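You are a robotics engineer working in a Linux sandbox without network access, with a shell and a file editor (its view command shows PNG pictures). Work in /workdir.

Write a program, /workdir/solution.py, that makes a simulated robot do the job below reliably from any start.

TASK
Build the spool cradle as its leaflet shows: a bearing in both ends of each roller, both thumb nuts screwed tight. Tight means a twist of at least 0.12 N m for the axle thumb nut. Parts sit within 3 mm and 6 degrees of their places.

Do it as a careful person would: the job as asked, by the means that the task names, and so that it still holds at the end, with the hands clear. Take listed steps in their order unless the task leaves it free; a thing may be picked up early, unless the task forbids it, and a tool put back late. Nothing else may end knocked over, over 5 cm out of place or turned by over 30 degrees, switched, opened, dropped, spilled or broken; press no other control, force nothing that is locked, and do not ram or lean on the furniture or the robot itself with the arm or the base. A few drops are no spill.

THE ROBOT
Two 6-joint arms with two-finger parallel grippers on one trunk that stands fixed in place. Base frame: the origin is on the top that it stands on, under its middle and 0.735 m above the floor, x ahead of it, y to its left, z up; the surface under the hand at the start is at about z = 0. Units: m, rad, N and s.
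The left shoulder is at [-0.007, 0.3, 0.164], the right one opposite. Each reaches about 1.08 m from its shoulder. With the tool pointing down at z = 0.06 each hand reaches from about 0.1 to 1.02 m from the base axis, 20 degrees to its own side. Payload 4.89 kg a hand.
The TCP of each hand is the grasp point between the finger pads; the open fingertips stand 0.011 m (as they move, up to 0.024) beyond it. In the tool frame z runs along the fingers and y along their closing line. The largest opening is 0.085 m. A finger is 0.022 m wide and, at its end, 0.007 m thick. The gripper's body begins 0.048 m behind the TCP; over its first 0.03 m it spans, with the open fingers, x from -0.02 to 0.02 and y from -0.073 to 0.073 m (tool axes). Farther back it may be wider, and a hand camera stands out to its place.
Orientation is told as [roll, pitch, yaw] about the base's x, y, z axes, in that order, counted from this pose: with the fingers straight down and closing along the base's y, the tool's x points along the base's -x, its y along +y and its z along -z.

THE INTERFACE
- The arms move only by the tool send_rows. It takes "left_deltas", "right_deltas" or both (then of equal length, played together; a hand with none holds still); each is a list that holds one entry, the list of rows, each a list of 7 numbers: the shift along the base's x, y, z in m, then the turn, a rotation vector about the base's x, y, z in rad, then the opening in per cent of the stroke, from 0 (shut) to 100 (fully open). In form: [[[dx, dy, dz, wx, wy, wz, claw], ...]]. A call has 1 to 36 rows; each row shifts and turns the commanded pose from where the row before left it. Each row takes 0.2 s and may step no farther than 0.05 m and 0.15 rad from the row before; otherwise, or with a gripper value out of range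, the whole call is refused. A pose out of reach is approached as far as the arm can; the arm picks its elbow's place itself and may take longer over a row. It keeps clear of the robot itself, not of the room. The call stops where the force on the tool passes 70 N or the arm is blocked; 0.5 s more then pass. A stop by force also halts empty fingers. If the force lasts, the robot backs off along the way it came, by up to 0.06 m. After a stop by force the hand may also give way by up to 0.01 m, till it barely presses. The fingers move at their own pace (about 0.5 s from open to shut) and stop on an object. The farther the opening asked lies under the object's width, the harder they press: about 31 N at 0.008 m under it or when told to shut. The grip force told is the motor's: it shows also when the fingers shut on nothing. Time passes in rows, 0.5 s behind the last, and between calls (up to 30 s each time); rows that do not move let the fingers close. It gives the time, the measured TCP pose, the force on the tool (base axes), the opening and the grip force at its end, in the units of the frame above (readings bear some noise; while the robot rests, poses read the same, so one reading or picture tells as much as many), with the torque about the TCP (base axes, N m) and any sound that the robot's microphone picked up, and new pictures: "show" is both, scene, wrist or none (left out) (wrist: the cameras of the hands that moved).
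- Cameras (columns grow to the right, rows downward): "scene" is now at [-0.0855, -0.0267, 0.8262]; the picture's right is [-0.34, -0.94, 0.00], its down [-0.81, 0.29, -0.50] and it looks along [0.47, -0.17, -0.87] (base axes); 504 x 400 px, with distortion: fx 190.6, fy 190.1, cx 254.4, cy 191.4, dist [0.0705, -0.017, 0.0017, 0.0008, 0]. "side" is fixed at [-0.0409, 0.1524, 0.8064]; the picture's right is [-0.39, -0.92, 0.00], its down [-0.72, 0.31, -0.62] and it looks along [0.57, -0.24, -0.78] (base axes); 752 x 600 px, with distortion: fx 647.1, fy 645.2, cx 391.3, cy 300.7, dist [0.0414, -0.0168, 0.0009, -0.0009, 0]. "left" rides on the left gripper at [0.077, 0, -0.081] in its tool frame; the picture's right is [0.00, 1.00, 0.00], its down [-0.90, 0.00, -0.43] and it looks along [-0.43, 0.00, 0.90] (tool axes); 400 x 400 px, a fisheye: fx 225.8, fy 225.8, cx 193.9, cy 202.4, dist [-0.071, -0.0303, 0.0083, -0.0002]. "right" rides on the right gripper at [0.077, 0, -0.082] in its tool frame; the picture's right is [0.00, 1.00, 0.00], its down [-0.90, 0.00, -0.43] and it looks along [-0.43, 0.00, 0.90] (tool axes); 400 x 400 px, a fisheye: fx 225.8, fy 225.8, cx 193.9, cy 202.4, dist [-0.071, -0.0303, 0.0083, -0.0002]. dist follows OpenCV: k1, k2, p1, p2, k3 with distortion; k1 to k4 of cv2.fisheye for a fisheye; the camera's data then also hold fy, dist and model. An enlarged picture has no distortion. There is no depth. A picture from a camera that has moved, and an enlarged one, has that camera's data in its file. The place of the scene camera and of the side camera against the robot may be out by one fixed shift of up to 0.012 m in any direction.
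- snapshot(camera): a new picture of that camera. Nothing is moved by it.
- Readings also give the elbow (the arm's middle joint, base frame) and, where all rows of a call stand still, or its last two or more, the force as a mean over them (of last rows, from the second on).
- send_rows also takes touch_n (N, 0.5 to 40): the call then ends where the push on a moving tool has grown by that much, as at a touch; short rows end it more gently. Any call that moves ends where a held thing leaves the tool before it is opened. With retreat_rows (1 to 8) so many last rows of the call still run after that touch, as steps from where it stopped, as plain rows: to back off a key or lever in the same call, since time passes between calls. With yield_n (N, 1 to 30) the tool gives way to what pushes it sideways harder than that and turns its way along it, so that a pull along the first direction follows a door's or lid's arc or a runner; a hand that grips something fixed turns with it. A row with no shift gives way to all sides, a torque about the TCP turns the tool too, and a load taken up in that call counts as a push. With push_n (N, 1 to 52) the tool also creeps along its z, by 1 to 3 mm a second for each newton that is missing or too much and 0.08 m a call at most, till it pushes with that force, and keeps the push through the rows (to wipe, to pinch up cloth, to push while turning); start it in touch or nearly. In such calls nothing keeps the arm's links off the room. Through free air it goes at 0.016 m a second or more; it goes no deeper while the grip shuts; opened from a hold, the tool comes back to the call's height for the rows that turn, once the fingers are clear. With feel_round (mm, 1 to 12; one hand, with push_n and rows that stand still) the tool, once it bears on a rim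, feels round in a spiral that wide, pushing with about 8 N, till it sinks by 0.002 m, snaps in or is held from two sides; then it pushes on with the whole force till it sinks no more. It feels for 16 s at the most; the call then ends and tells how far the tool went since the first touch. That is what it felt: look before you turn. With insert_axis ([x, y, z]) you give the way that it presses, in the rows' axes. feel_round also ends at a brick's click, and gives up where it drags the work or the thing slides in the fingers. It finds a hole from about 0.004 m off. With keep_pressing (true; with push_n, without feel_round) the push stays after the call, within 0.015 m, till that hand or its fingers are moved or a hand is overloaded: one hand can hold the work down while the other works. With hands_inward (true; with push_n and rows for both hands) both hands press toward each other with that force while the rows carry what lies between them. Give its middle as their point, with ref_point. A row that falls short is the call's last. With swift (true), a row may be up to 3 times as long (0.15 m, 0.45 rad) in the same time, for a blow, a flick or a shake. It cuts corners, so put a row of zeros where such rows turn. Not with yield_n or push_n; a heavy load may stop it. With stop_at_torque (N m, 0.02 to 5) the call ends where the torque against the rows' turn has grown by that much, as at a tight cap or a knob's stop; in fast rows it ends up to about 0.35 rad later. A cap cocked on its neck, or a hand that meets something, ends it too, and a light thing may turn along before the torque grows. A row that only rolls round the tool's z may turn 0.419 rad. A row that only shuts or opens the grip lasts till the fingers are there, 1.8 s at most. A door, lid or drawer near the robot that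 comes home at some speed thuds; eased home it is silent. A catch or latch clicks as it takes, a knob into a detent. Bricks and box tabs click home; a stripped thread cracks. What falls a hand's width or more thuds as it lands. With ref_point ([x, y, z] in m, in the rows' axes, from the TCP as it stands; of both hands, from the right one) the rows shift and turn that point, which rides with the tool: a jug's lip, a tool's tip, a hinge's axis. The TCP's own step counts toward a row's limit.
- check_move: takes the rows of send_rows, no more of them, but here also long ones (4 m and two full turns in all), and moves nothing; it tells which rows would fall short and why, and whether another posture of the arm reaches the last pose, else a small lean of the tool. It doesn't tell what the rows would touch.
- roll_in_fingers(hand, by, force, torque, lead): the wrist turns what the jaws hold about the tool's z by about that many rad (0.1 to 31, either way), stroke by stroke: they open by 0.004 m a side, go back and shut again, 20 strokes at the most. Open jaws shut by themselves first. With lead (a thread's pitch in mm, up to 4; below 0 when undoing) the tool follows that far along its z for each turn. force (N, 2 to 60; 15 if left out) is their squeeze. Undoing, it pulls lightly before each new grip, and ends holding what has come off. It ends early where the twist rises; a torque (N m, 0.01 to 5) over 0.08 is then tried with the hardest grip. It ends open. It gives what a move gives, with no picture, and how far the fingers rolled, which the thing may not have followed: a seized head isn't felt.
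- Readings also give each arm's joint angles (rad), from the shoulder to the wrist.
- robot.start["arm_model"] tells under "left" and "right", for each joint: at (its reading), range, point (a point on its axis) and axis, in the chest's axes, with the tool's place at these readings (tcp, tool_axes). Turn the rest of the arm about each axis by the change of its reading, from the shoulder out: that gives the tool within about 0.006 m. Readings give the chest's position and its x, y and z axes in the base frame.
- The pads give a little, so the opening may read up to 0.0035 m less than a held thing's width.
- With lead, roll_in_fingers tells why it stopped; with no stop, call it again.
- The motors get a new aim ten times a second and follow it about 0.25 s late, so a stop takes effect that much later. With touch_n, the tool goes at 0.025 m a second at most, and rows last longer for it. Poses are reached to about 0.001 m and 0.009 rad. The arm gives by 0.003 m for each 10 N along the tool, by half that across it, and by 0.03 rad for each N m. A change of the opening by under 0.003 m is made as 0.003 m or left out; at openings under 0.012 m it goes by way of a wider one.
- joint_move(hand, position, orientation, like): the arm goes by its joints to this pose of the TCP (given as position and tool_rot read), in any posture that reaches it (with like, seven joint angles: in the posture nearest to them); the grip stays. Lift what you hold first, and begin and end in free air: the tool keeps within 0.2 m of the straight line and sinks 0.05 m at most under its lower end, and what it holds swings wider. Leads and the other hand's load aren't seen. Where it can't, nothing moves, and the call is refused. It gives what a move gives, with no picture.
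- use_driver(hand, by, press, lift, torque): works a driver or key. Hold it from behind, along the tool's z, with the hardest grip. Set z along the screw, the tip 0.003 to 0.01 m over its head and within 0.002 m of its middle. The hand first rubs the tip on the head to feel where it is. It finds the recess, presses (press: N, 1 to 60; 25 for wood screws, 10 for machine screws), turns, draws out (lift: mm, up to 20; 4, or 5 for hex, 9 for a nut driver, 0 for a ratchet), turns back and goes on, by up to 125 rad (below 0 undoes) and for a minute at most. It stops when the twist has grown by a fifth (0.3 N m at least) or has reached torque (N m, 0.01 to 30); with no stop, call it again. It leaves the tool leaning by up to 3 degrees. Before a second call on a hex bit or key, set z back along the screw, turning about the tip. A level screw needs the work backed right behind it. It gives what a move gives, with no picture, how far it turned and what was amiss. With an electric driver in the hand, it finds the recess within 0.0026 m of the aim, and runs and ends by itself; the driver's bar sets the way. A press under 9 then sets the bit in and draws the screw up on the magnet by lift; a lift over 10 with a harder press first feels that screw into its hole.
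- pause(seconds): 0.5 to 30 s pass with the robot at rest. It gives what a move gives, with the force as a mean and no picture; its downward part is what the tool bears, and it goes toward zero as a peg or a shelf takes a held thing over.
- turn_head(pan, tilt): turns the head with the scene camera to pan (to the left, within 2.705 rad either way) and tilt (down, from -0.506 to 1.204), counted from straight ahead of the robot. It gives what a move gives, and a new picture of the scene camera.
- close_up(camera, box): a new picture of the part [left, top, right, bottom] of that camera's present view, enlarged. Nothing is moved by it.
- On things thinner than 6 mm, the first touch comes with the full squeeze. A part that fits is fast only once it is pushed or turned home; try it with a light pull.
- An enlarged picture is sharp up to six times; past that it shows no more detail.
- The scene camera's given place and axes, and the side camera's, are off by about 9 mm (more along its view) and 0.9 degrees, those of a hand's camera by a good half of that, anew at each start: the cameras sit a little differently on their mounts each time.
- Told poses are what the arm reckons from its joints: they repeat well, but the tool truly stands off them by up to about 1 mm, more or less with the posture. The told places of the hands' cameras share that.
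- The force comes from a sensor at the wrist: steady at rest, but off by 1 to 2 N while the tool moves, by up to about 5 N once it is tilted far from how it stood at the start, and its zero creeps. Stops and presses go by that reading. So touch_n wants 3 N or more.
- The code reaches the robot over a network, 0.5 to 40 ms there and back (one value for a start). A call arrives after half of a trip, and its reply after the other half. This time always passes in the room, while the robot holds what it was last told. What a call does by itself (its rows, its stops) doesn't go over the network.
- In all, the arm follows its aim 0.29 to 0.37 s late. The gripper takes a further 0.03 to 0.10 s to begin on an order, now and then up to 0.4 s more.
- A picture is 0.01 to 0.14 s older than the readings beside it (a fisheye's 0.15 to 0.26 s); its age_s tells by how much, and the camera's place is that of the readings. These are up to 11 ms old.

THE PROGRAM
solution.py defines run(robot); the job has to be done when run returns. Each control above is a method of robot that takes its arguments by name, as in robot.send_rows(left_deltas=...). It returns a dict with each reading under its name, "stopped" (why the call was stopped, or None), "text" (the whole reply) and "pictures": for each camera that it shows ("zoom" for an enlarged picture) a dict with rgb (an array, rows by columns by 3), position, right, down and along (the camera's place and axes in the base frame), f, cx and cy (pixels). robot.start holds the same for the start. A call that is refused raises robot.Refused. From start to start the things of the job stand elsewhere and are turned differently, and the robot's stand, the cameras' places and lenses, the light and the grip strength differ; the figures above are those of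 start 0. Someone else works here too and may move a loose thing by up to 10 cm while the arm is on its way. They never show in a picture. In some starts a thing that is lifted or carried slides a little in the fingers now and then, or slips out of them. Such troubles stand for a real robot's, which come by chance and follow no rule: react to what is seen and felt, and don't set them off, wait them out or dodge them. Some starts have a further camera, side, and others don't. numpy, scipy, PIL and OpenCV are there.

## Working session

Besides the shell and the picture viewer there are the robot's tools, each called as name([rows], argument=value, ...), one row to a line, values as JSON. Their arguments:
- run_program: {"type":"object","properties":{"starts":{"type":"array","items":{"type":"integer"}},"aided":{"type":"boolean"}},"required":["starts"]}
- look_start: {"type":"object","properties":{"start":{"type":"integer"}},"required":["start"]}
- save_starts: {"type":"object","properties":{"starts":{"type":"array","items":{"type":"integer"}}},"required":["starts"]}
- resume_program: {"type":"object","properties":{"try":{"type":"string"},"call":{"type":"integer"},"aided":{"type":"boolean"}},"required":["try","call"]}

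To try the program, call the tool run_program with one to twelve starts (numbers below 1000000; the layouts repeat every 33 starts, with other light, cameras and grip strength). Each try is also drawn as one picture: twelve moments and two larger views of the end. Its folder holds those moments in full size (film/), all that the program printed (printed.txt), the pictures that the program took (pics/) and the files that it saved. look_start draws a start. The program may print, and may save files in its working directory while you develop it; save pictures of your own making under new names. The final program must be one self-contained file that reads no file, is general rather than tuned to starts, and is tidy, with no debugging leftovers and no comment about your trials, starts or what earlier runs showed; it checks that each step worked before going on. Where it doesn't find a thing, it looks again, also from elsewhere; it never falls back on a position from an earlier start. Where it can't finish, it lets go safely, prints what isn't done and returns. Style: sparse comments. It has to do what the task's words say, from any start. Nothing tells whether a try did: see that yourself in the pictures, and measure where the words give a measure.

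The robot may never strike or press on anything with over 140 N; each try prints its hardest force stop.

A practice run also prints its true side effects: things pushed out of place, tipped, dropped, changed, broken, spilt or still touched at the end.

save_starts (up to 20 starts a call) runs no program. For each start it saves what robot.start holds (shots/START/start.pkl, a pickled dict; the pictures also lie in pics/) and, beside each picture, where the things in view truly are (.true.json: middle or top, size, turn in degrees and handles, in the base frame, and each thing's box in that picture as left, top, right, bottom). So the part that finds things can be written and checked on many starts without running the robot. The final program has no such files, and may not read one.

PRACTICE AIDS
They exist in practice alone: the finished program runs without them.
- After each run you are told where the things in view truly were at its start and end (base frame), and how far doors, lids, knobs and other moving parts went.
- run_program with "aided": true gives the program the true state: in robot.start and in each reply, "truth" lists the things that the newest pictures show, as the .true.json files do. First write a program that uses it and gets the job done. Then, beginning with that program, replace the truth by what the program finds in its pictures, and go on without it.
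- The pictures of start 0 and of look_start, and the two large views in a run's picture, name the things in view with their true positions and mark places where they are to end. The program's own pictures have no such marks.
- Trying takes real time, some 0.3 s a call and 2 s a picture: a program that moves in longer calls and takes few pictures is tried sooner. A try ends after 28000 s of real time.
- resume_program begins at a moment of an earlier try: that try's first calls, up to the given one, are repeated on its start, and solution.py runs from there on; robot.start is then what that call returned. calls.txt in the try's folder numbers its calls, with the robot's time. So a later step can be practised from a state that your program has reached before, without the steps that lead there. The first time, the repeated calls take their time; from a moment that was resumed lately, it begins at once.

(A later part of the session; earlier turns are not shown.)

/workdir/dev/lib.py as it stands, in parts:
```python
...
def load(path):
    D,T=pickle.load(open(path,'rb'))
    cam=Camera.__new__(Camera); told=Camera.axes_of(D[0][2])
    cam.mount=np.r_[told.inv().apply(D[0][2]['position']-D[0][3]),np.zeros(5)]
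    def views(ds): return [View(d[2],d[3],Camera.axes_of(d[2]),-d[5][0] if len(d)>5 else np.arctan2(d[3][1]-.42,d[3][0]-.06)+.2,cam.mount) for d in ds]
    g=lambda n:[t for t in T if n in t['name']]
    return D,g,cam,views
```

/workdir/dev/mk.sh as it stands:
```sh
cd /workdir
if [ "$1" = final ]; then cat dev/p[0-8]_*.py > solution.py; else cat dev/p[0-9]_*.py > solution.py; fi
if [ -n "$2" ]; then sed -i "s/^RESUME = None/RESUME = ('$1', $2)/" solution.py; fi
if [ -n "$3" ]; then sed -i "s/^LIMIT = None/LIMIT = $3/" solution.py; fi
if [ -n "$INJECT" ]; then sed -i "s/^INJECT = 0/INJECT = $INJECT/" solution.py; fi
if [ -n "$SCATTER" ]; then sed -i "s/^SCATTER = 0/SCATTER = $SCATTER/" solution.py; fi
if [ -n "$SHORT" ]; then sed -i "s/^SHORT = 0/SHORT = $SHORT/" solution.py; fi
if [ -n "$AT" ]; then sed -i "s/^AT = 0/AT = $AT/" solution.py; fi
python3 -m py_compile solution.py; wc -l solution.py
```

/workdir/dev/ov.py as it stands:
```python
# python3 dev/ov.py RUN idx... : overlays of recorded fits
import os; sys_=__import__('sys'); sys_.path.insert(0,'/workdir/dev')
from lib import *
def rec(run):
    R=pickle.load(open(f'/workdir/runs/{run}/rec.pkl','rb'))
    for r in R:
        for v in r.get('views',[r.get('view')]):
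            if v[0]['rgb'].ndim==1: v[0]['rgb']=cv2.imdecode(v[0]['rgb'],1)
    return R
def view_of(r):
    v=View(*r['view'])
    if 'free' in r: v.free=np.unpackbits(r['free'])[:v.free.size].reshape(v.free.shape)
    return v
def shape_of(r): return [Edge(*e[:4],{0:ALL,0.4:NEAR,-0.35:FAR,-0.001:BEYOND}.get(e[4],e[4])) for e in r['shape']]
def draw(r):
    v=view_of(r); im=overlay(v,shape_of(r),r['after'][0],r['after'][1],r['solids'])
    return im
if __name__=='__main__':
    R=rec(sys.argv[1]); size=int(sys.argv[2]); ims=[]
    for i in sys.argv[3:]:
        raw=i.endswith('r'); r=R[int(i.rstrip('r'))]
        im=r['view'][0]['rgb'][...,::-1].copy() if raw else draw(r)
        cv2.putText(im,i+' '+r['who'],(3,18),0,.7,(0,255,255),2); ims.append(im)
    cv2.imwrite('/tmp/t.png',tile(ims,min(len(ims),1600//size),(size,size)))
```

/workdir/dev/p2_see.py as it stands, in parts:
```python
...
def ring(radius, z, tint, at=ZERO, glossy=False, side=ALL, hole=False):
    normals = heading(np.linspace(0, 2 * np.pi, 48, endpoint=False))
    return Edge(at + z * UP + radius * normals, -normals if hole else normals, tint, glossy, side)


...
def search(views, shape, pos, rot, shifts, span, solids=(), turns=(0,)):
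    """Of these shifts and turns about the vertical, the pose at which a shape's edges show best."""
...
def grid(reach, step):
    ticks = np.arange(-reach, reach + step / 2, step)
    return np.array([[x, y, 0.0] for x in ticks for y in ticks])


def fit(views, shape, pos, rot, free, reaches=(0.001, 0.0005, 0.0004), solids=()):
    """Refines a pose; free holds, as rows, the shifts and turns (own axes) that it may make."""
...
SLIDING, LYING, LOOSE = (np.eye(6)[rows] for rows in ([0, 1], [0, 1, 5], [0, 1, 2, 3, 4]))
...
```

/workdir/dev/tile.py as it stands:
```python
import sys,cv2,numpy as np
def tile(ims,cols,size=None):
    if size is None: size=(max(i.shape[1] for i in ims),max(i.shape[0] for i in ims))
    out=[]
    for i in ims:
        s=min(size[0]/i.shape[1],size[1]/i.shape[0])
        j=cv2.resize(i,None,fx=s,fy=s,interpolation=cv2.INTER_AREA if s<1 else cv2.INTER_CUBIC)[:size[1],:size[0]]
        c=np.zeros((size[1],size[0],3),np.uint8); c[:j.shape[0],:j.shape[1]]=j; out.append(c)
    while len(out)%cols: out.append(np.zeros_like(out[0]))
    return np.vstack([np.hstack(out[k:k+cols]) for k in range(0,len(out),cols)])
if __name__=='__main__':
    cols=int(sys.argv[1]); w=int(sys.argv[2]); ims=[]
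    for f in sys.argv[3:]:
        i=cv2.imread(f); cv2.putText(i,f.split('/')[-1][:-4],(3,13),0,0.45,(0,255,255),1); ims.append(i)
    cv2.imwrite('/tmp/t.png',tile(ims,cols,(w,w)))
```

View /tmp/t.png

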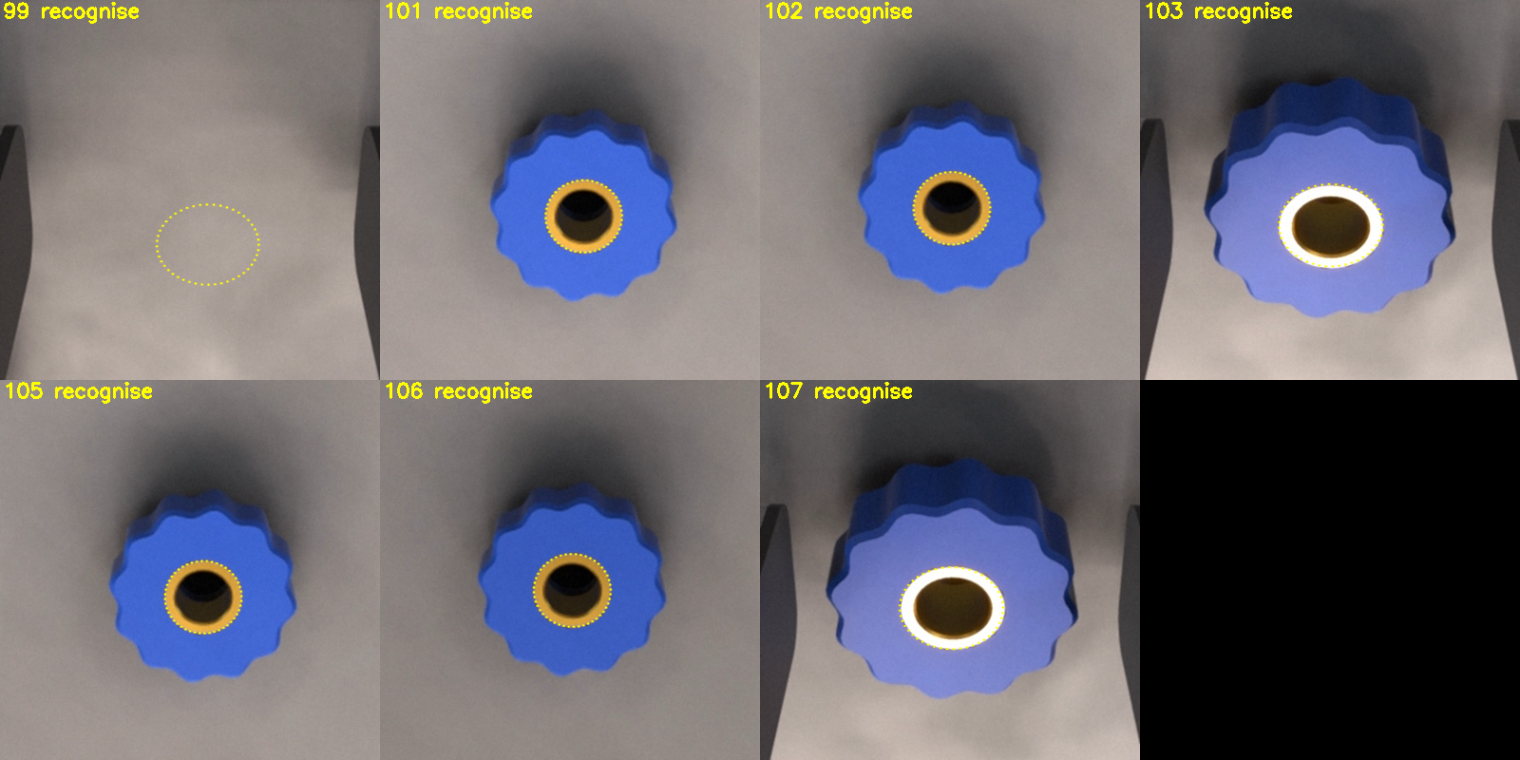

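```bash
cd /workdir/dev; cat lib.py | head -20; cat > t45.py <<'EOF'
import sys, glob, os
sys.path.insert(0,'/workdir/dev')
from ov import *
tints={'old':[1,0,-1],'half':[1,0,-0.5],'red':[1,0,0],'mix':[1,0.3,-0.7]}
rows=[]
for d in sorted(glob.glob('/workdir/runs/06[0-9]_*')+glob.glob('/workdir/runs/07*_*')+glob.glob('/workdir/runs/05[5-9]_*')):
    if not os.path.exists(d+'/rec.pkl'): continue
    R=pickle.load(open(d+'/rec.pkl','rb'))
    for i,r in enumerate(R):
        if r['who'] not in('recognise','see_held') or len(r['shape'])!=1 or abs(r['shape'][0][0][0,2]-0.014)>1e-6: continue
        r['view'][0]['rgb']=cv2.imdecode(r['view'][0]['rgb'],1) if r['view'][0]['rgb'].ndim==1 else r['view'][0]['rgb']
        v=view_of(r); out=[]
        for n,t in tints.items():
            shape=[ring(0.00603,0.014,np.array(t,np.float32))]
            p=search([v],shape,r['after'][0],r['after'][1],grid(0.004,0.0005),0.0004).pos
            f=fit([v],shape,p,r['after'][1],SLIDING,(0.0006,0.0004,0.0003))
            out.append((f.support,np.linalg.norm(f.pos-r['after'][0])*1e3))
        rows.append((os.path.basename(d),i,r['who'],r['after'][2],out))
print(len(rows))
S=np.array([[o[0] for o in r[4]] for r in rows]); D=np.array([[o[1] for o in r[4]] for r in rows])
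good=S.max(1)>0.8
print('good',good.sum(),'min',S[good].min(0).round(2),'p2',np.percentile(S[good],2,axis=0).round(2),'shift',np.percentile(D[good],[50,99],axis=0).round(2))
print('others max',S[~good].max(0).round(2))
for r,g in zip(rows,good):
    s=[o[0] for o in r[4]]
    if (g and min(s)<0.85) or (not g and max(s)>0.45): print(r[:3],round(r[3],2),np.round(s,2))
EOF
timeout 550 python3 t45.py | tail -30
```

```text
import pickle,sys,glob
for f in sorted(glob.glob('/workdir/dev/p[0-8]_*.py')): exec(compile(open(f).read(),f,'exec'))
from tile import tile
np.set_printoptions(precision=2, suppress=True, linewidth=170)
def overlay(view,shape,pos,rot,solids=(),im=None,col=(0,255,255)):
    if im is None: im=np.clip(view.rgb[...,::-1],0,255).astype('u1').copy()
    for e in shape:
        s=view.shown(e,pos,rot,solids)
        for u in view.project(pos+rot.apply(e.points))[s]: cv2.circle(im,tuple((u*16).astype(int).tolist()),10,col,-1,cv2.LINE_AA,4)
    return im
class Fake: pass
def load(path):
    D,T=pickle.load(open(path,'rb'))
    cam=Camera.__new__(Camera); told=Camera.axes_of(D[0][2])
    cam.mount=np.r_[told.inv().apply(D[0][2]['position']-D[0][3]),np.zeros(5)]
    def views(ds): return [View(d[2],d[3],Camera.axes_of(d[2]),-d[5][0] if len(d)>5 else np.arctan2(d[3][1]-.42,d[3][0]-.06)+.2,cam.mount) for d in ds]
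    g=lambda n:[t for t in T if n in t['name']]
    return D,g,cam,views
good 164 min [0.56 0.19 0.35 0.21] p2 [0.67 0.84 0.69 0.84] shift [[0.   0.01 0.02 0.01]
 [0.04 0.89 0.86 0.87]]
others max [0.67 0.58 0.58 0.58]
('057_start198', 144, 'see_held') 0.98 [0.94 0.81 0.69 0.81]
('057_start198', 145, 'see_held') 0.6 [0.62 0.48 0.44 0.48]
('057_start198', 146, 'recognise') 1.0 [1.   1.   0.71 1.  ]
('057_start198', 151, 'recognise') 1.0 [1.   0.98 0.81 0.98]
('057_start198', 153, 'recognise') 0.73 [0.71 1.   1.   1.  ]
('057_start198', 155, 'see_held') 0.96 [0.9  0.77 0.69 0.77]
('057_start198', 156, 'see_held') 0.94 [0.96 0.4  0.38 0.38]
('057_start199', 137, 'see_held') 1.0 [1.   0.98 0.79 0.98]
('057_start199', 138, 'see_held') 0.67 [0.67 0.58 0.58 0.58]
('057_start199', 143, 'see_held') 1.0 [1.   0.98 0.81 0.98]
('057_start203', 111, 'recognise') 0.77 [0.75 1.   1.   1.  ]
('057_start203', 114, 'see_held') 1.0 [1.   0.92 0.75 0.94]
('069_start231', 149, 'recognise') 0.23 [0.23 0.25 0.46 0.31]
('069_start234', 219, 'recognise') 0.75 [0.69 1.   1.   1.  ]
('069_start234', 222, 'see_held') 1.0 [1.   1.   0.77 1.  ]
('069_start234', 224, 'recognise') 0.88 [0.67 1.   1.   1.  ]
('069_start234', 227, 'see_held') 1.0 [1.   1.   0.77 1.  ]
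('072_start45', 94, 'recognise') 0.67 [0.62 1.   1.   1.  ]
('072_start45', 97, 'see_held') 0.96 [0.94 0.19 0.35 0.21]
('072_start45', 103, 'recognise') 0.58 [0.58 1.   1.   1.  ]
('072_start45', 107, 'recognise') 0.58 [0.56 1.   1.   1.  ]
('072_start45', 109, 'see_held') 0.96 [0.96 0.92 0.79 0.92]
('072_start45', 110, 'see_held') 0.62 [0.62 0.44 0.4  0.44]
('072_start52', 98, 'recognise') 1.0 [1.   1.   0.81 1.  ]
('072_start80', 97, 'see_held') 1.0 [0.98 0.96 0.79 0.94]
('072_start80', 98, 'see_held') 0.62 [0.67 0.42 0.42 0.42]
('072_start80', 103, 'see_held') 1.0 [1.   1.   0.79 1.  ]
```

```bash
cd /workdir/dev; sed -i "s/^tints=.*/tints={'old':[1,0,-1],'a':[1,0,-0.85],'b':[1,0,-0.75],'c':[1,0,-0.65]}/" t45.py; timeout 550 python3 t45.py | tail -22; python3 ov.py 072_start45 380 94r 97r 109r 110r
```

```text
236
good 164 min [0.56 0.46 0.31 0.19] p2 [0.67 0.93 0.96 0.93] shift [[0.   0.01 0.01 0.01]
 [0.04 0.12 0.16 0.89]]
others max [0.67 0.65 0.67 0.62]
('057_start198', 145, 'see_held') 0.6 [0.62 0.42 0.38 0.5 ]
('057_start198', 153, 'recognise') 0.73 [0.71 1.   1.   1.  ]
('057_start198', 155, 'see_held') 0.96 [0.9  1.   0.96 0.79]
('057_start198', 156, 'see_held') 0.94 [0.96 0.46 0.31 0.42]
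('057_start199', 138, 'see_held') 0.67 [0.67 0.65 0.67 0.62]
('057_start203', 111, 'recognise') 0.77 [0.75 1.   1.   1.  ]
('069_start234', 219, 'recognise') 0.75 [0.69 1.   1.   1.  ]
('069_start234', 224, 'recognise') 0.88 [0.67 1.   1.   1.  ]
('072_start45', 94, 'recognise') 0.67 [0.62 0.92 1.   1.  ]
('072_start45', 97, 'see_held') 0.96 [0.94 0.73 0.52 0.19]
('072_start45', 103, 'recognise') 0.58 [0.58 0.98 1.   1.  ]
('072_start45', 107, 'recognise') 0.58 [0.56 0.79 0.92 1.  ]
('072_start45', 110, 'see_held') 0.62 [0.62 0.56 0.5  0.48]
('072_start80', 98, 'see_held') 0.62 [0.67 0.42 0.46 0.42]
```

View /tmp/t.png

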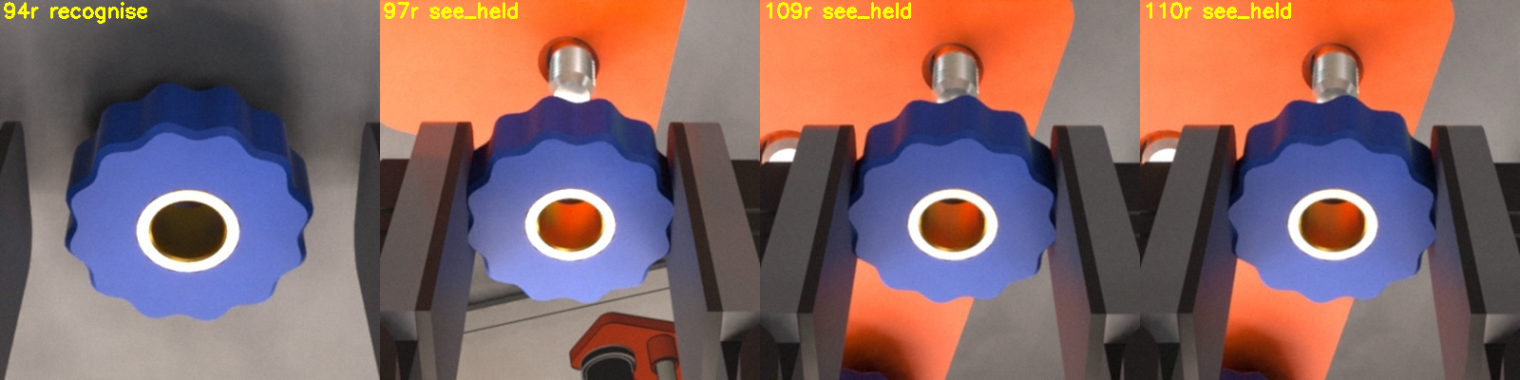

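```bash
cd /workdir; sh dev/mk.sh final; cmp solution.py dev/final_v12.txt && echo same
```

```text
1541 solution.py
same
```

run_program(starts=[22,23,24,25,26,27,28,29,30,31])

```text
start 22: the simulator could not run this start; take another

start 23: the simulator could not run this start; take another

start 24: the simulator could not run this start; take another

start 25: the simulator could not run this start; take another

start 26: the simulator could not run this start; take another

start 27: the simulator could not run this start; take another

start 28: the simulator could not run this start; take another

start 29: the simulator could not run this start; take another

start 30: the simulator could not run this start; take another

start 31: the simulator could not run this start; take another
```

```bash
cd /workdir; ls runs | tail -12; ls runs/073* 2>/dev/null | head -20; df -h /workdir /tmp | cat; du -sh runs
```

```text
069_start239
069_start240
070_start231
071_start231
072_start45
072_start46
072_start49
072_start50
072_start52
072_start54
072_start80
072_start81
Filesystem      Size  Used Avail Use% Mounted on
/dev/vda        252G  9.7G   72G  12% /
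/dev/vda        252G  9.7G   72G  12% /
8.0G	runs
```

run_program(starts=[22])

```text
start 22: the simulator could not run this start; take another
```

look_start(start=54)

```text
time: 0.0
left_position: [0.5883, 0.1114, 0.2566]
left_tool_rot: [0.0, 0.0, 0.0]
left_ft_force: [0.0, 0.0, 0.0]
left_wrist_torque: [0.0, 0.0, 0.0]
left_opening: 0.0853
left_gripper_force: 0.0
left_joint angles: [0.307, 0.267, 0.0, 1.497, 1.765, 1.571, 0.309]
left_elbow: [0.1649, 0.379, 0.5739]
right_position: [0.5606, -0.4017, 0.3492]
right_tool_rot: [-0.003, -0.002, 0.0]
right_ft_force: [0.0, 0.0, 0.0]
right_wrist_torque: [0.0, 0.0, 0.0]
right_opening: 0.0853
right_gripper_force: 0.1
right_joint angles: [-0.232, -0.023, 0.0, 1.587, 1.566, 1.574, -0.234]
right_elbow: [0.0521, -0.411, 0.589]
chest position: [-0.0001, -0.0002, 0.1641]
chest axes: [[1.0, 0.0, 0.0], [0.0, 1.0, 0.0], [0.0, 0.0, 1.0]]
head pan, tilt: [-0.428, 1.162]
pictures: runs/075_start54/pics/000_scene.png, runs/075_start54/pics/000_right.png, runs/075_start54/pics/000_left.png, runs/075_start54/pics/000_side.png
```

run_program(starts=[55,56,57,58,59,60,61,62,63,64])

```text
start 55: the program ran to its end; ended at 1066 s after 533 calls; force stops 0; side effects: none; picture: runs/076_start55/film.png
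truly, at the start (base frame, m): cradle frame middle [0.408, -0.118, 0.055], turned -14.0 degrees; sealed roller bearing middle [0.611, -0.134, 0.015], turned 176.0 degrees; sealed roller bearing middle [0.569, -0.131, 0.015], turned 176.0 degrees; sealed roller bearing middle [0.609, -0.176, 0.015], turned 176.0 degrees; sealed roller bearing middle [0.567, -0.173, 0.015], turned 176.0 degrees; flanged roller middle [0.192, -0.147, 0.036], turned -78.0 degrees; axle spacer middle [0.447, -0.202, 0.004], turned -156.0 degrees; brace bar middle [0.605, -0.232, 0.051], turned 176.0 degrees; flanged roller middle [0.491, -0.253, 0.036], turned -15.0 degrees; axle spacer middle [0.174, -0.07, 0.004], turned -64.0 degrees; brace bar middle [0.563, -0.229, 0.051], turned 176.0 degrees; cradle cheek middle [0.591, -0.004, 0.004], turned 179.0 degrees; axle thumb nut middle [0.41, -0.266, 0.007], turned -160.0 degrees; axle thumb nut middle [0.353, -0.227, 0.007], turned 86.0 degrees; spool cradle leaflet middle [0.411, -0.43, 0.133], turned -171.0 degrees; bearing rack middle [0.587, -0.181, 0.011], turned 176.0 degrees
truly, at the end (base frame, m): cradle frame middle [0.41, -0.117, 0.055], turned -22.0 degrees; sealed roller bearing middle [0.373, -0.09, 0.079], turned 128.0 degrees; sealed roller bearing middle [0.454, -0.124, 0.079], turned 64.0 degrees; sealed roller bearing middle [0.373, -0.091, 0.014], turned 151.0 degrees; sealed roller bearing middle [0.454, -0.124, 0.015], turned 62.0 degrees; flanged roller middle [0.373, -0.09, 0.047], turned -51.0 degrees; axle spacer middle [0.373, -0.091, 0.087], turned -128.0 degrees; brace bar middle [0.39, -0.125, 0.054], turned -123.0 degrees; flanged roller middle [0.454, -0.124, 0.047], turned -76.0 degrees; axle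 spacer middle [0.454, -0.124, 0.087], turned -112.0 degrees; brace bar middle [0.418, -0.136, 0.054], turned 180.0 degrees; cradle cheek middle [0.41, -0.117, 0.094], turned -22.0 degrees; axle thumb nut middle [0.373, -0.091, 0.107], turned -155.0 degrees; axle thumb nut middle [0.454, -0.124, 0.107], turned 44.0 degrees; bearing rack middle [0.587, -0.181, 0.011], turned 176.0 degrees; spool cradle leaflet middle [0.411, -0.43, 0.133], turned -171.0 degrees
The spool cradle is built.

start 56: the program ran to its end; ended at 1040 s after 547 calls; force stops 0; side effects: none; picture: runs/076_start56/film.png
truly, at the start (base frame, m): cradle frame middle [0.407, -0.196, 0.055], turned -83.0 degrees; sealed roller bearing middle [0.613, -0.145, 0.015], turned -173.0 degrees; sealed roller bearing middle [0.571, -0.15, 0.015], turned -173.0 degrees; sealed roller bearing middle [0.618, -0.187, 0.015], turned -173.0 degrees; sealed roller bearing middle [0.576, -0.191, 0.015], turned -173.0 degrees; flanged roller middle [0.309, -0.097, 0.036], turned -29.0 degrees; axle spacer middle [0.231, -0.12, 0.004], turned -9.0 degrees; brace bar middle [0.624, -0.242, 0.051], turned -173.0 degrees; flanged roller middle [0.175, -0.198, 0.036], turned -179.0 degrees; axle spacer middle [0.419, -0.081, 0.004], turned 175.0 degrees; brace bar middle [0.583, -0.247, 0.051], turned -173.0 degrees; cradle cheek middle [0.723, -0.025, 0.004], turned -113.0 degrees; axle thumb nut middle [0.465, 0.036, 0.007], turned -60.0 degrees; axle thumb nut middle [0.173, -0.039, 0.007], turned 164.0 degrees; spool cradle leaflet middle [0.4, -0.429, 0.133], turned -179.0 degrees; bearing rack middle [0.598, -0.196, 0.011], turned -173.0 degrees
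truly, at the end (base frame, m): cradle frame middle [0.415, -0.196, 0.055], turned -89.0 degrees; sealed roller bearing middle [0.425, -0.152, 0.079], turned 150.0 degrees; sealed roller bearing middle [0.426, -0.24, 0.08], turned 153.0 degrees; sealed roller bearing middle [0.424, -0.152, 0.015], turned 154.0 degrees; sealed roller bearing middle [0.426, -0.24, 0.015], turned 133.0 degrees; flanged roller middle [0.425, -0.152, 0.047], turned -61.0 degrees; axle spacer middle [0.427, -0.24, 0.087], turned 7.0 degrees; brace bar middle [0.4, -0.181, 0.054], turned 170.0 degrees; flanged roller middle [0.426, -0.24, 0.047], turned -139.0 degrees; axle spacer middle [0.425, -0.152, 0.087], turned 28.0 degrees; brace bar middle [0.4, -0.211, 0.054], turned -70.0 degrees; cradle cheek middle [0.415, -0.196, 0.095], turned -89.0 degrees; axle thumb nut middle [0.424, -0.152, 0.107], turned -70.0 degrees; axle thumb nut middle [0.426, -0.24, 0.107], turned 153.0 degrees; bearing rack middle [0.598, -0.196, 0.011], turned -173.0 degrees; spool cradle leaflet middle [0.4, -0.429, 0.133], turned -179.0 degrees
The spool cradle is built.

start 57: the program ran to its end; ended at 1108 s after 563 calls; force stops 0; side effects: none; picture: runs/076_start57/film.png
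truly, at the start (base frame, m): cradle frame middle [0.432, -0.217, 0.055], turned -146.0 degrees; sealed roller bearing middle [0.619, -0.148, 0.015], turned 177.0 degrees; sealed roller bearing middle [0.577, -0.146, 0.015], turned 177.0 degrees; sealed roller bearing middle [0.617, -0.19, 0.015], turned 177.0 degrees; sealed roller bearing middle [0.575, -0.188, 0.015], turned 177.0 degrees; flanged roller middle [0.192, -0.114, 0.036], turned -112.0 degrees; axle spacer middle [0.363, -0.092, 0.004], turned 66.0 degrees; brace bar middle [0.614, -0.246, 0.051], turned 177.0 degrees; flanged roller middle [0.194, -0.007, 0.036], turned -43.0 degrees; axle spacer middle [0.134, 0.043, 0.004], turned 10.0 degrees; brace bar middle [0.572, -0.244, 0.051], turned 177.0 degrees; cradle cheek middle [0.437, 0.007, 0.004], turned -21.0 degrees; axle thumb nut middle [0.307, -0.026, 0.007], turned 54.0 degrees; axle thumb nut middle [0.534, -0.077, 0.007], turned 95.0 degrees; spool cradle leaflet middle [0.419, -0.415, 0.133], turned 176.0 degrees; bearing rack middle [0.595, -0.196, 0.011], turned 177.0 degrees
truly, at the end (base frame, m): cradle frame middle [0.432, -0.217, 0.055], turned -146.0 degrees; sealed roller bearing middle [0.474, -0.2, 0.08], turned -141.0 degrees; sealed roller bearing middle [0.401, -0.25, 0.08], turned 87.0 degrees; sealed roller bearing middle [0.474, -0.2, 0.015], turned -160.0 degrees; sealed roller bearing middle [0.401, -0.25, 0.015], turned 119.0 degrees; flanged roller middle [0.401, -0.25, 0.047], turned -117.0 degrees; axle spacer middle [0.474, -0.2, 0.087], turned 129.0 degrees; brace bar middle [0.436, -0.196, 0.054], turned 114.0 degrees; flanged roller middle [0.475, -0.2, 0.047], turned 27.0 degrees; axle spacer middle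 [0.402, -0.25, 0.087], turned 107.0 degrees; brace bar middle [0.412, -0.213, 0.054], turned -131.0 degrees; cradle cheek middle [0.432, -0.216, 0.095], turned -146.0 degrees; axle thumb nut middle [0.474, -0.2, 0.107], turned 54.0 degrees; axle thumb nut middle [0.401, -0.25, 0.107], turned 93.0 degrees; spool cradle leaflet middle [0.419, -0.415, 0.133], turned 176.0 degrees; bearing rack middle [0.595, -0.196, 0.011], turned 177.0 degrees
The spool cradle is built.

start 58: the program ran to its end; ended at 1022 s after 537 calls; force stops 0; side effects: none; picture: runs/076_start58/film.png
truly, at the start (base frame, m): cradle frame middle [0.313, -0.176, 0.055], turned 152.0 degrees; sealed roller bearing middle [0.673, -0.019, 0.015], turned 160.0 degrees; sealed roller bearing middle [0.633, -0.005, 0.015], turned 160.0 degrees; sealed roller bearing middle [0.658, -0.059, 0.015], turned 160.0 degrees; sealed roller bearing middle [0.619, -0.044, 0.015], turned 160.0 degrees; flanged roller middle [0.291, 0.011, 0.036], turned 169.0 degrees; axle spacer middle [0.186, -0.076, 0.004], turned 98.0 degrees; brace bar middle [0.639, -0.111, 0.051], turned 160.0 degrees; flanged roller middle [0.491, -0.211, 0.036], turned 175.0 degrees; axle spacer middle [0.373, 0.058, 0.004], turned -5.0 degrees; brace bar middle [0.6, -0.097, 0.051], turned 160.0 degrees; cradle cheek middle [0.45, -0.034, 0.004], turned 100.0 degrees; axle thumb nut middle [0.187, -0.037, 0.007], turned -86.0 degrees; axle thumb nut middle [0.531, 0.004, 0.007], turned 92.0 degrees; spool cradle leaflet middle [0.495, -0.379, 0.133], turned 179.0 degrees; bearing rack middle [0.636, -0.058, 0.011], turned 160.0 degrees
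truly, at the end (base frame, m): cradle frame middle [0.313, -0.178, 0.055], turned 149.0 degrees; sealed roller bearing middle [0.346, -0.209, 0.079], turned 155.0 degrees; sealed roller bearing middle [0.27, -0.164, 0.079], turned 79.0 degrees; sealed roller bearing middle [0.346, -0.209, 0.015], turned -169.0 degrees; sealed roller bearing middle [0.27, -0.164, 0.015], turned 66.0 degrees; flanged roller middle [0.346, -0.209, 0.047], turned 171.0 degrees; axle spacer middle [0.345, -0.209, 0.087], turned 82.0 degrees; brace bar middle [0.333, -0.173, 0.054], turned -150.0 degrees; flanged roller middle [0.27, -0.164, 0.047], turned 99.0 degrees; axle spacer middle [0.27, -0.164, 0.087], turned -60.0 degrees; brace bar middle [0.308, -0.157, 0.054], turned 166.0 degrees; cradle cheek middle [0.313, -0.177, 0.094], turned 149.0 degrees; axle thumb nut middle [0.345, -0.209, 0.107], turned -96.0 degrees; axle thumb nut middle [0.27, -0.164, 0.107], turned 89.0 degrees; spool cradle leaflet middle [0.495, -0.379, 0.133], turned 179.0 degrees; bearing rack middle [0.636, -0.058, 0.011], turned 160.0 degrees
The spool cradle is built.

start 59: the program ran to its end; ended at 982 s after 532 calls; force stops 0; side effects: none; picture: runs/076_start59/film.png
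truly, at the start (base frame, m): cradle frame middle [0.486, -0.127, 0.055], turned -180.0 degrees; sealed roller bearing middle [0.645, -0.03, 0.015], turned -164.0 degrees; sealed roller bearing middle [0.605, -0.041, 0.015], turned -164.0 degrees; sealed roller bearing middle [0.657, -0.07, 0.015], turned -164.0 degrees; sealed roller bearing middle [0.616, -0.082, 0.015], turned -164.0 degrees; flanged roller middle [0.271, -0.095, 0.036], turned 54.0 degrees; axle spacer middle [0.535, -0.01, 0.004], turned -151.0 degrees; brace bar middle [0.672, -0.124, 0.051], turned -164.0 degrees; flanged roller middle [0.268, 0.0, 0.036], turned -153.0 degrees; axle spacer middle [0.385, 0.05, 0.004], turned 44.0 degrees; brace bar middle [0.632, -0.135, 0.051], turned -164.0 degrees; cradle cheek middle [0.434, -0.254, 0.004], turned -176.0 degrees; axle thumb nut middle [0.184, -0.147, 0.007], turned -71.0 degrees; axle thumb nut middle [0.436, -0.038, 0.007], turned -23.0 degrees; spool cradle leaflet middle [0.491, -0.427, 0.133], turned -173.0 degrees; bearing rack middle [0.639, -0.083, 0.011], turned -164.0 degrees
truly, at the end (base frame, m): cradle frame middle [0.486, -0.126, 0.055], turned -179.0 degrees; sealed roller bearing middle [0.53, -0.135, 0.08], turned 156.0 degrees; sealed roller bearing middle [0.442, -0.137, 0.079], turned -117.0 degrees; sealed roller bearing middle [0.53, -0.134, 0.015], turned -177.0 degrees; sealed roller bearing middle [0.442, -0.137, 0.015], turned -164.0 degrees; flanged roller middle [0.53, -0.134, 0.047], turned 100.0 degrees; axle spacer middle [0.442, -0.137, 0.087], turned -172.0 degrees; brace bar middle [0.501, -0.11, 0.054], turned -80.0 degrees; flanged roller middle [0.442, -0.137, 0.047], turned 166.0 degrees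; axle spacer middle [0.53, -0.135, 0.087], turned 58.0 degrees; brace bar middle [0.471, -0.111, 0.054], turned -153.0 degrees; cradle cheek middle [0.486, -0.125, 0.095], turned -179.0 degrees; axle thumb nut middle [0.53, -0.135, 0.107], turned -59.0 degrees; axle thumb nut middle [0.442, -0.137, 0.107], turned -73.0 degrees; bearing rack middle [0.639, -0.083, 0.011], turned -164.0 degrees; spool cradle leaflet middle [0.491, -0.427, 0.133], turned -173.0 degrees
The spool cradle is built.

start 60: the program ran to its end; ended at 1223 s after 631 calls; force stops 0; side effects: none; picture: runs/076_start60/film.png
truly, at the start (base frame, m): cradle frame middle [0.427, -0.138, 0.055], turned -101.0 degrees; sealed roller bearing middle [0.659, 0.038, 0.015], turned -174.0 degrees; sealed roller bearing middle [0.617, 0.034, 0.015], turned -174.0 degrees; sealed roller bearing middle [0.663, -0.004, 0.015], turned -174.0 degrees; sealed roller bearing middle [0.621, -0.008, 0.015], turned -174.0 degrees; flanged roller middle [0.235, 0.025, 0.036], turned -34.0 degrees; axle spacer middle [0.509, 0.004, 0.004], turned 179.0 degrees; brace bar middle [0.668, -0.059, 0.051], turned -174.0 degrees; flanged roller middle [0.507, -0.134, 0.036], turned 170.0 degrees; axle spacer middle [0.25, -0.09, 0.004], turned -7.0 degrees; brace bar middle [0.627, -0.064, 0.051], turned -174.0 degrees; cradle cheek middle [0.403, -0.006, 0.004], turned 17.0 degrees; axle thumb nut middle [0.278, -0.202, 0.007], turned -117.0 degrees; axle thumb nut middle [0.354, -0.109, 0.007], turned 102.0 degrees; spool cradle leaflet middle [0.386, -0.37, 0.133], turned 178.0 degrees; bearing rack middle [0.643, -0.013, 0.011], turned -174.0 degrees
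truly, at the end (base frame, m): cradle frame middle [0.429, -0.139, 0.055], turned -90.0 degrees; sealed roller bearing middle [0.439, -0.095, 0.08], turned 143.0 degrees; sealed roller bearing middle [0.439, -0.183, 0.08], turned 142.0 degrees; sealed roller bearing middle [0.438, -0.095, 0.015], turned 142.0 degrees; sealed roller bearing middle [0.439, -0.183, 0.015], turned 146.0 degrees; flanged roller middle [0.439, -0.183, 0.047], turned -8.0 degrees; axle spacer middle [0.44, -0.183, 0.087], turned -143.0 degrees; brace bar middle [0.414, -0.124, 0.054], turned 180.0 degrees; flanged roller middle [0.439, -0.095, 0.047], turned 121.0 degrees; axle spacer middle [0.439, -0.095, 0.087], turned -24.0 degrees; brace bar middle [0.414, -0.154, 0.054], turned -61.0 degrees; cradle cheek middle [0.429, -0.139, 0.095], turned -90.0 degrees; axle thumb nut middle [0.439, -0.095, 0.107], turned 87.0 degrees; axle thumb nut middle [0.439, -0.183, 0.107], turned 41.0 degrees; spool cradle leaflet middle [0.386, -0.37, 0.133], turned 178.0 degrees; bearing rack middle [0.643, -0.012, 0.011], turned -174.0 degrees
The spool cradle is built.

start 61: the program ran to its end; ended at 1247 s after 645 calls; force stops 0; side effects: none; picture: runs/076_start61/film.png
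truly, at the start (base frame, m): cradle frame middle [0.445, -0.155, 0.055], turned -13.0 degrees; sealed roller bearing middle [0.665, -0.079, 0.015], turned -160.0 degrees; sealed roller bearing middle [0.625, -0.093, 0.015], turned -160.0 degrees; sealed roller bearing middle [0.679, -0.118, 0.015], turned -160.0 degrees; sealed roller bearing middle [0.64, -0.132, 0.015], turned -160.0 degrees; flanged roller middle [0.271, -0.129, 0.036], turned 170.0 degrees; axle spacer middle [0.356, -0.251, 0.004], turned 176.0 degrees; brace bar middle [0.698, -0.171, 0.051], turned -160.0 degrees; flanged roller middle [0.179, -0.265, 0.036], turned 166.0 degrees; axle spacer middle [0.22, -0.006, 0.004], turned -6.0 degrees; brace bar middle [0.659, -0.185, 0.051], turned -160.0 degrees; cradle cheek middle [0.521, 0.003, 0.004], turned -5.0 degrees; axle thumb nut middle [0.397, -0.245, 0.007], turned -97.0 degrees; axle thumb nut middle [0.4, -0.043, 0.007], turned -121.0 degrees; spool cradle leaflet middle [0.399, -0.425, 0.133], turned -173.0 degrees; bearing rack middle [0.662, -0.132, 0.011], turned -160.0 degrees
truly, at the end (base frame, m): cradle frame middle [0.446, -0.154, 0.055], turned -15.0 degrees; sealed roller bearing middle [0.406, -0.134, 0.08], turned 170.0 degrees; sealed roller bearing middle [0.491, -0.156, 0.08], turned -127.0 degrees; sealed roller bearing middle [0.406, -0.133, 0.015], turned 170.0 degrees; sealed roller bearing middle [0.491, -0.156, 0.015], turned 84.0 degrees; flanged roller middle [0.491, -0.156, 0.047], turned 106.0 degrees; axle spacer middle [0.406, -0.133, 0.087], turned -77.0 degrees; brace bar middle [0.427, -0.165, 0.054], turned -84.0 degrees; flanged roller middle [0.406, -0.133, 0.047], turned -144.0 degrees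; axle spacer middle [0.491, -0.156, 0.087], turned -45.0 degrees; brace bar middle [0.456, -0.173, 0.054], turned -168.0 degrees; cradle cheek middle [0.446, -0.155, 0.095], turned -15.0 degrees; axle thumb nut middle [0.406, -0.133, 0.107], turned 75.0 degrees; axle thumb nut middle [0.491, -0.156, 0.107], turned -109.0 degrees; spool cradle leaflet middle [0.399, -0.425, 0.133], turned -173.0 degrees; bearing rack middle [0.662, -0.132, 0.011], turned -160.0 degrees
The spool cradle is built.

start 62: the program ran to its end; ended at 1022 s after 532 calls; force stops 0; side effects: none; picture: runs/076_start62/film.png
truly, at the start (base frame, m): cradle frame middle [0.466, -0.185, 0.055], turned 52.0 degrees; sealed roller bearing middle [0.644, -0.052, 0.015], turned -171.0 degrees; sealed roller bearing middle [0.602, -0.059, 0.015], turned -171.0 degrees; sealed roller bearing middle [0.65, -0.094, 0.015], turned -171.0 degrees; sealed roller bearing middle [0.609, -0.1, 0.015], turned -171.0 degrees; flanged roller middle [0.117, -0.031, 0.036], turned 129.0 degrees; axle spacer middle [0.296, -0.05, 0.004], turned 88.0 degrees; brace bar middle [0.659, -0.149, 0.051], turned -171.0 degrees; flanged roller middle [0.344, -0.12, 0.036], turned 118.0 degrees; axle spacer middle [0.411, -0.039, 0.004], turned 49.0 degrees; brace bar middle [0.617, -0.156, 0.051], turned -171.0 degrees; cradle cheek middle [0.426, 0.021, 0.004], turned -178.0 degrees; axle thumb nut middle [0.251, -0.048, 0.007], turned -86.0 degrees; axle thumb nut middle [0.26, -0.17, 0.007], turned 63.0 degrees; spool cradle leaflet middle [0.481, -0.404, 0.133], turned -177.0 degrees; bearing rack middle [0.631, -0.104, 0.011], turned -171.0 degrees
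truly, at the end (base frame, m): cradle frame middle [0.468, -0.184, 0.055], turned 55.0 degrees; sealed roller bearing middle [0.434, -0.214, 0.08], turned 96.0 degrees; sealed roller bearing middle [0.485, -0.142, 0.08], turned 135.0 degrees; sealed roller bearing middle [0.434, -0.214, 0.015], turned 99.0 degrees; sealed roller bearing middle [0.485, -0.142, 0.015], turned 137.0 degrees; flanged roller middle [0.485, -0.142, 0.047], turned -101.0 degrees; axle spacer middle [0.485, -0.142, 0.087], turned 38.0 degrees; brace bar middle [0.471, -0.205, 0.054], turned 150.0 degrees; flanged roller middle [0.434, -0.214, 0.047], turned 59.0 degrees; axle spacer middle [0.434, -0.214, 0.087], turned -14.0 degrees; brace bar middle [0.488, -0.18, 0.054], turned -102.0 degrees; cradle cheek middle [0.468, -0.184, 0.095], turned 55.0 degrees; axle thumb nut middle [0.485, -0.142, 0.107], turned -73.0 degrees; axle thumb nut middle [0.434, -0.214, 0.107], turned 60.0 degrees; spool cradle leaflet middle [0.481, -0.404, 0.133], turned -177.0 degrees; bearing rack middle [0.631, -0.104, 0.011], turned -171.0 degrees
The spool cradle is built.

start 63: the program ran to its end; ended at 1071 s after 560 calls; force stops 0; side effects: none; picture: runs/076_start63/film.png
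truly, at the start (base frame, m): cradle frame middle [0.468, -0.153, 0.055], turned 138.0 degrees; sealed roller bearing middle [0.65, -0.142, 0.015], turned -178.0 degrees; sealed roller bearing middle [0.608, -0.144, 0.015], turned -178.0 degrees; sealed roller bearing middle [0.651, -0.184, 0.015], turned -178.0 degrees; sealed roller bearing middle [0.609, -0.186, 0.015], turned -178.0 degrees; flanged roller middle [0.17, -0.023, 0.036], turned 178.0 degrees; axle spacer middle [0.545, -0.044, 0.004], turned -11.0 degrees; brace bar middle [0.653, -0.24, 0.051], turned -178.0 degrees; flanged roller middle [0.248, -0.013, 0.036], turned 0.0 degrees; axle spacer middle [0.353, -0.19, 0.004], turned -39.0 degrees; brace bar middle [0.611, -0.242, 0.051], turned -178.0 degrees; cradle cheek middle [0.297, -0.101, 0.004], turned 170.0 degrees; axle thumb nut middle [0.368, -0.016, 0.007], turned 14.0 degrees; axle thumb nut middle [0.189, -0.123, 0.007], turned -37.0 degrees; spool cradle leaflet middle [0.442, -0.393, 0.133], turned -177.0 degrees; bed probe middle [0.826, -0.005, 0.01], turned -180.0 degrees
truly, at the end (base frame, m): cradle frame middle [0.469, -0.157, 0.055], turned 130.0 degrees; sealed roller bearing middle [0.489, -0.197, 0.08], turned 179.0 degrees; sealed roller bearing middle [0.433, -0.129, 0.079], turned 121.0 degrees; sealed roller bearing middle [0.489, -0.197, 0.015], turned 166.0 degrees; sealed roller bearing middle [0.433, -0.129, 0.015], turned 62.0 degrees; flanged roller middle [0.49, -0.197, 0.047], turned 170.0 degrees; axle spacer middle [0.489, -0.197, 0.087], turned -16.0 degrees; brace bar middle [0.49, -0.158, 0.054], turned -146.0 degrees; flanged roller middle [0.433, -0.129, 0.047], turned 74.0 degrees; axle spacer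 middle [0.433, -0.129, 0.087], turned -98.0 degrees; brace bar middle [0.471, -0.135, 0.054], turned -20.0 degrees; cradle cheek middle [0.469, -0.156, 0.094], turned 130.0 degrees; axle thumb nut middle [0.433, -0.129, 0.107], turned 2.0 degrees; axle thumb nut middle [0.489, -0.197, 0.107], turned -36.0 degrees; spool cradle leaflet middle [0.442, -0.393, 0.133], turned -177.0 degrees; bearing rack middle [0.631, -0.192, 0.011], turned -178.0 degrees
The spool cradle is built.

start 64: the program ran to its end; ended at 1083 s after 578 calls; force stops 0; side effects: none; picture: runs/076_start64/film.png
truly, at the start (base frame, m): cradle frame middle [0.442, -0.198, 0.055], turned 98.0 degrees; sealed roller bearing middle [0.664, -0.021, 0.015], turned -177.0 degrees; sealed roller bearing middle [0.622, -0.024, 0.015], turned -177.0 degrees; sealed roller bearing middle [0.666, -0.063, 0.015], turned -177.0 degrees; sealed roller bearing middle [0.624, -0.065, 0.015], turned -177.0 degrees; flanged roller middle [0.348, -0.098, 0.036], turned 80.0 degrees; axle spacer middle [0.234, -0.08, 0.004], turned 10.0 degrees; brace bar middle [0.669, -0.119, 0.051], turned -177.0 degrees; flanged roller middle [0.283, 0.029, 0.036], turned 153.0 degrees; axle spacer middle [0.499, -0.058, 0.004], turned 29.0 degrees; brace bar middle [0.627, -0.121, 0.051], turned -177.0 degrees; cradle cheek middle [0.421, 0.008, 0.004], turned -175.0 degrees; axle thumb nut middle [0.178, -0.145, 0.007], turned 72.0 degrees; axle thumb nut middle [0.249, -0.13, 0.007], turned -86.0 degrees; spool cradle leaflet middle [0.524, -0.408, 0.133], turned 172.0 degrees; bearing rack middle [0.646, -0.071, 0.011], turned -177.0 degrees
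truly, at the end (base frame, m): cradle frame middle [0.442, -0.198, 0.055], turned 98.0 degrees; sealed roller bearing middle [0.438, -0.243, 0.08], turned 153.0 degrees; sealed roller bearing middle [0.426, -0.155, 0.079], turned 150.0 degrees; sealed roller bearing middle [0.438, -0.243, 0.015], turned 155.0 degrees; sealed roller bearing middle [0.426, -0.156, 0.015], turned 127.0 degrees; flanged roller middle [0.426, -0.156, 0.047], turned 126.0 degrees; axle spacer middle [0.425, -0.156, 0.087], turned 23.0 degrees; brace bar middle [0.458, -0.211, 0.054], turned -178.0 degrees; flanged roller middle [0.438, -0.243, 0.047], turned 131.0 degrees; axle spacer middle [0.437, -0.243, 0.087], turned 29.0 degrees; brace bar middle [0.454, -0.181, 0.054], turned 127.0 degrees; cradle cheek middle [0.442, -0.198, 0.095], turned 98.0 degrees; axle thumb nut middle [0.438, -0.243, 0.107], turned 73.0 degrees; axle thumb nut middle [0.426, -0.156, 0.107], turned -88.0 degrees; spool cradle leaflet middle [0.524, -0.408, 0.133], turned 172.0 degrees; bearing rack middle [0.646, -0.071, 0.011], turned -177.0 degrees
The spool cradle is built.
```

```bash
cd /workdir; cmp solution.py dev/final_v12.txt && echo same; ls runs/076_start60; ls runs/076_start60/film; head -3 runs/076_start60/calls.txt; for s in 55 56 57 58 59 60 61 62 63 64; do echo "$s: scans at calls: $(grep snapshot runs/076_start$s/calls.txt | awk 'NR%6==1{printf "%s(%ss) ", $1, $2}') | $(cat runs/076_start$s/printed.txt)"; done
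```

```text
same
calls.txt
film
film.png
pics
printed.txt
solution.py
00_0s.png
01_46s.png
02_94s.png
03_135s.png
04_196s.png
05_275s.png
06_423s.png
07_587s.png
08_748s.png
09_879s.png
10_1094s.png
11_1223s.png
1 1.5 s send_rows
2 4.7 s send_rows
3 8.3 s send_rows
55: scans at calls: 4(8.6s)  | The spool cradle is built.
56: scans at calls: 4(8.6s) 331(499.4s)  | The spool cradle is built.
57: scans at calls: 4(8.8s)  | The spool cradle is built.
58: scans at calls: 4(8.6s)  | The spool cradle is built.
59: scans at calls: 4(7.9s) 278(407.9s)  | The spool cradle is built.
60: scans at calls: 4(8.3s) 462(830.5s) 496(900.6s) 532(975.2s)  | The spool cradle is built.
61: scans at calls: 4(8.6s) 188(301.5s) 205(323.7s) 248(405.5s) 424(662.9s)  | The spool cradle is built.
62: scans at calls: 4(8.1s)  | The spool cradle is built.
63: scans at calls: 4(8.6s) 188(308.1s)  | The spool cradle is built.
64: scans at calls: 4(8.3s) 343(528.8s) 477(830.4s)  | The spool cradle is built.
```

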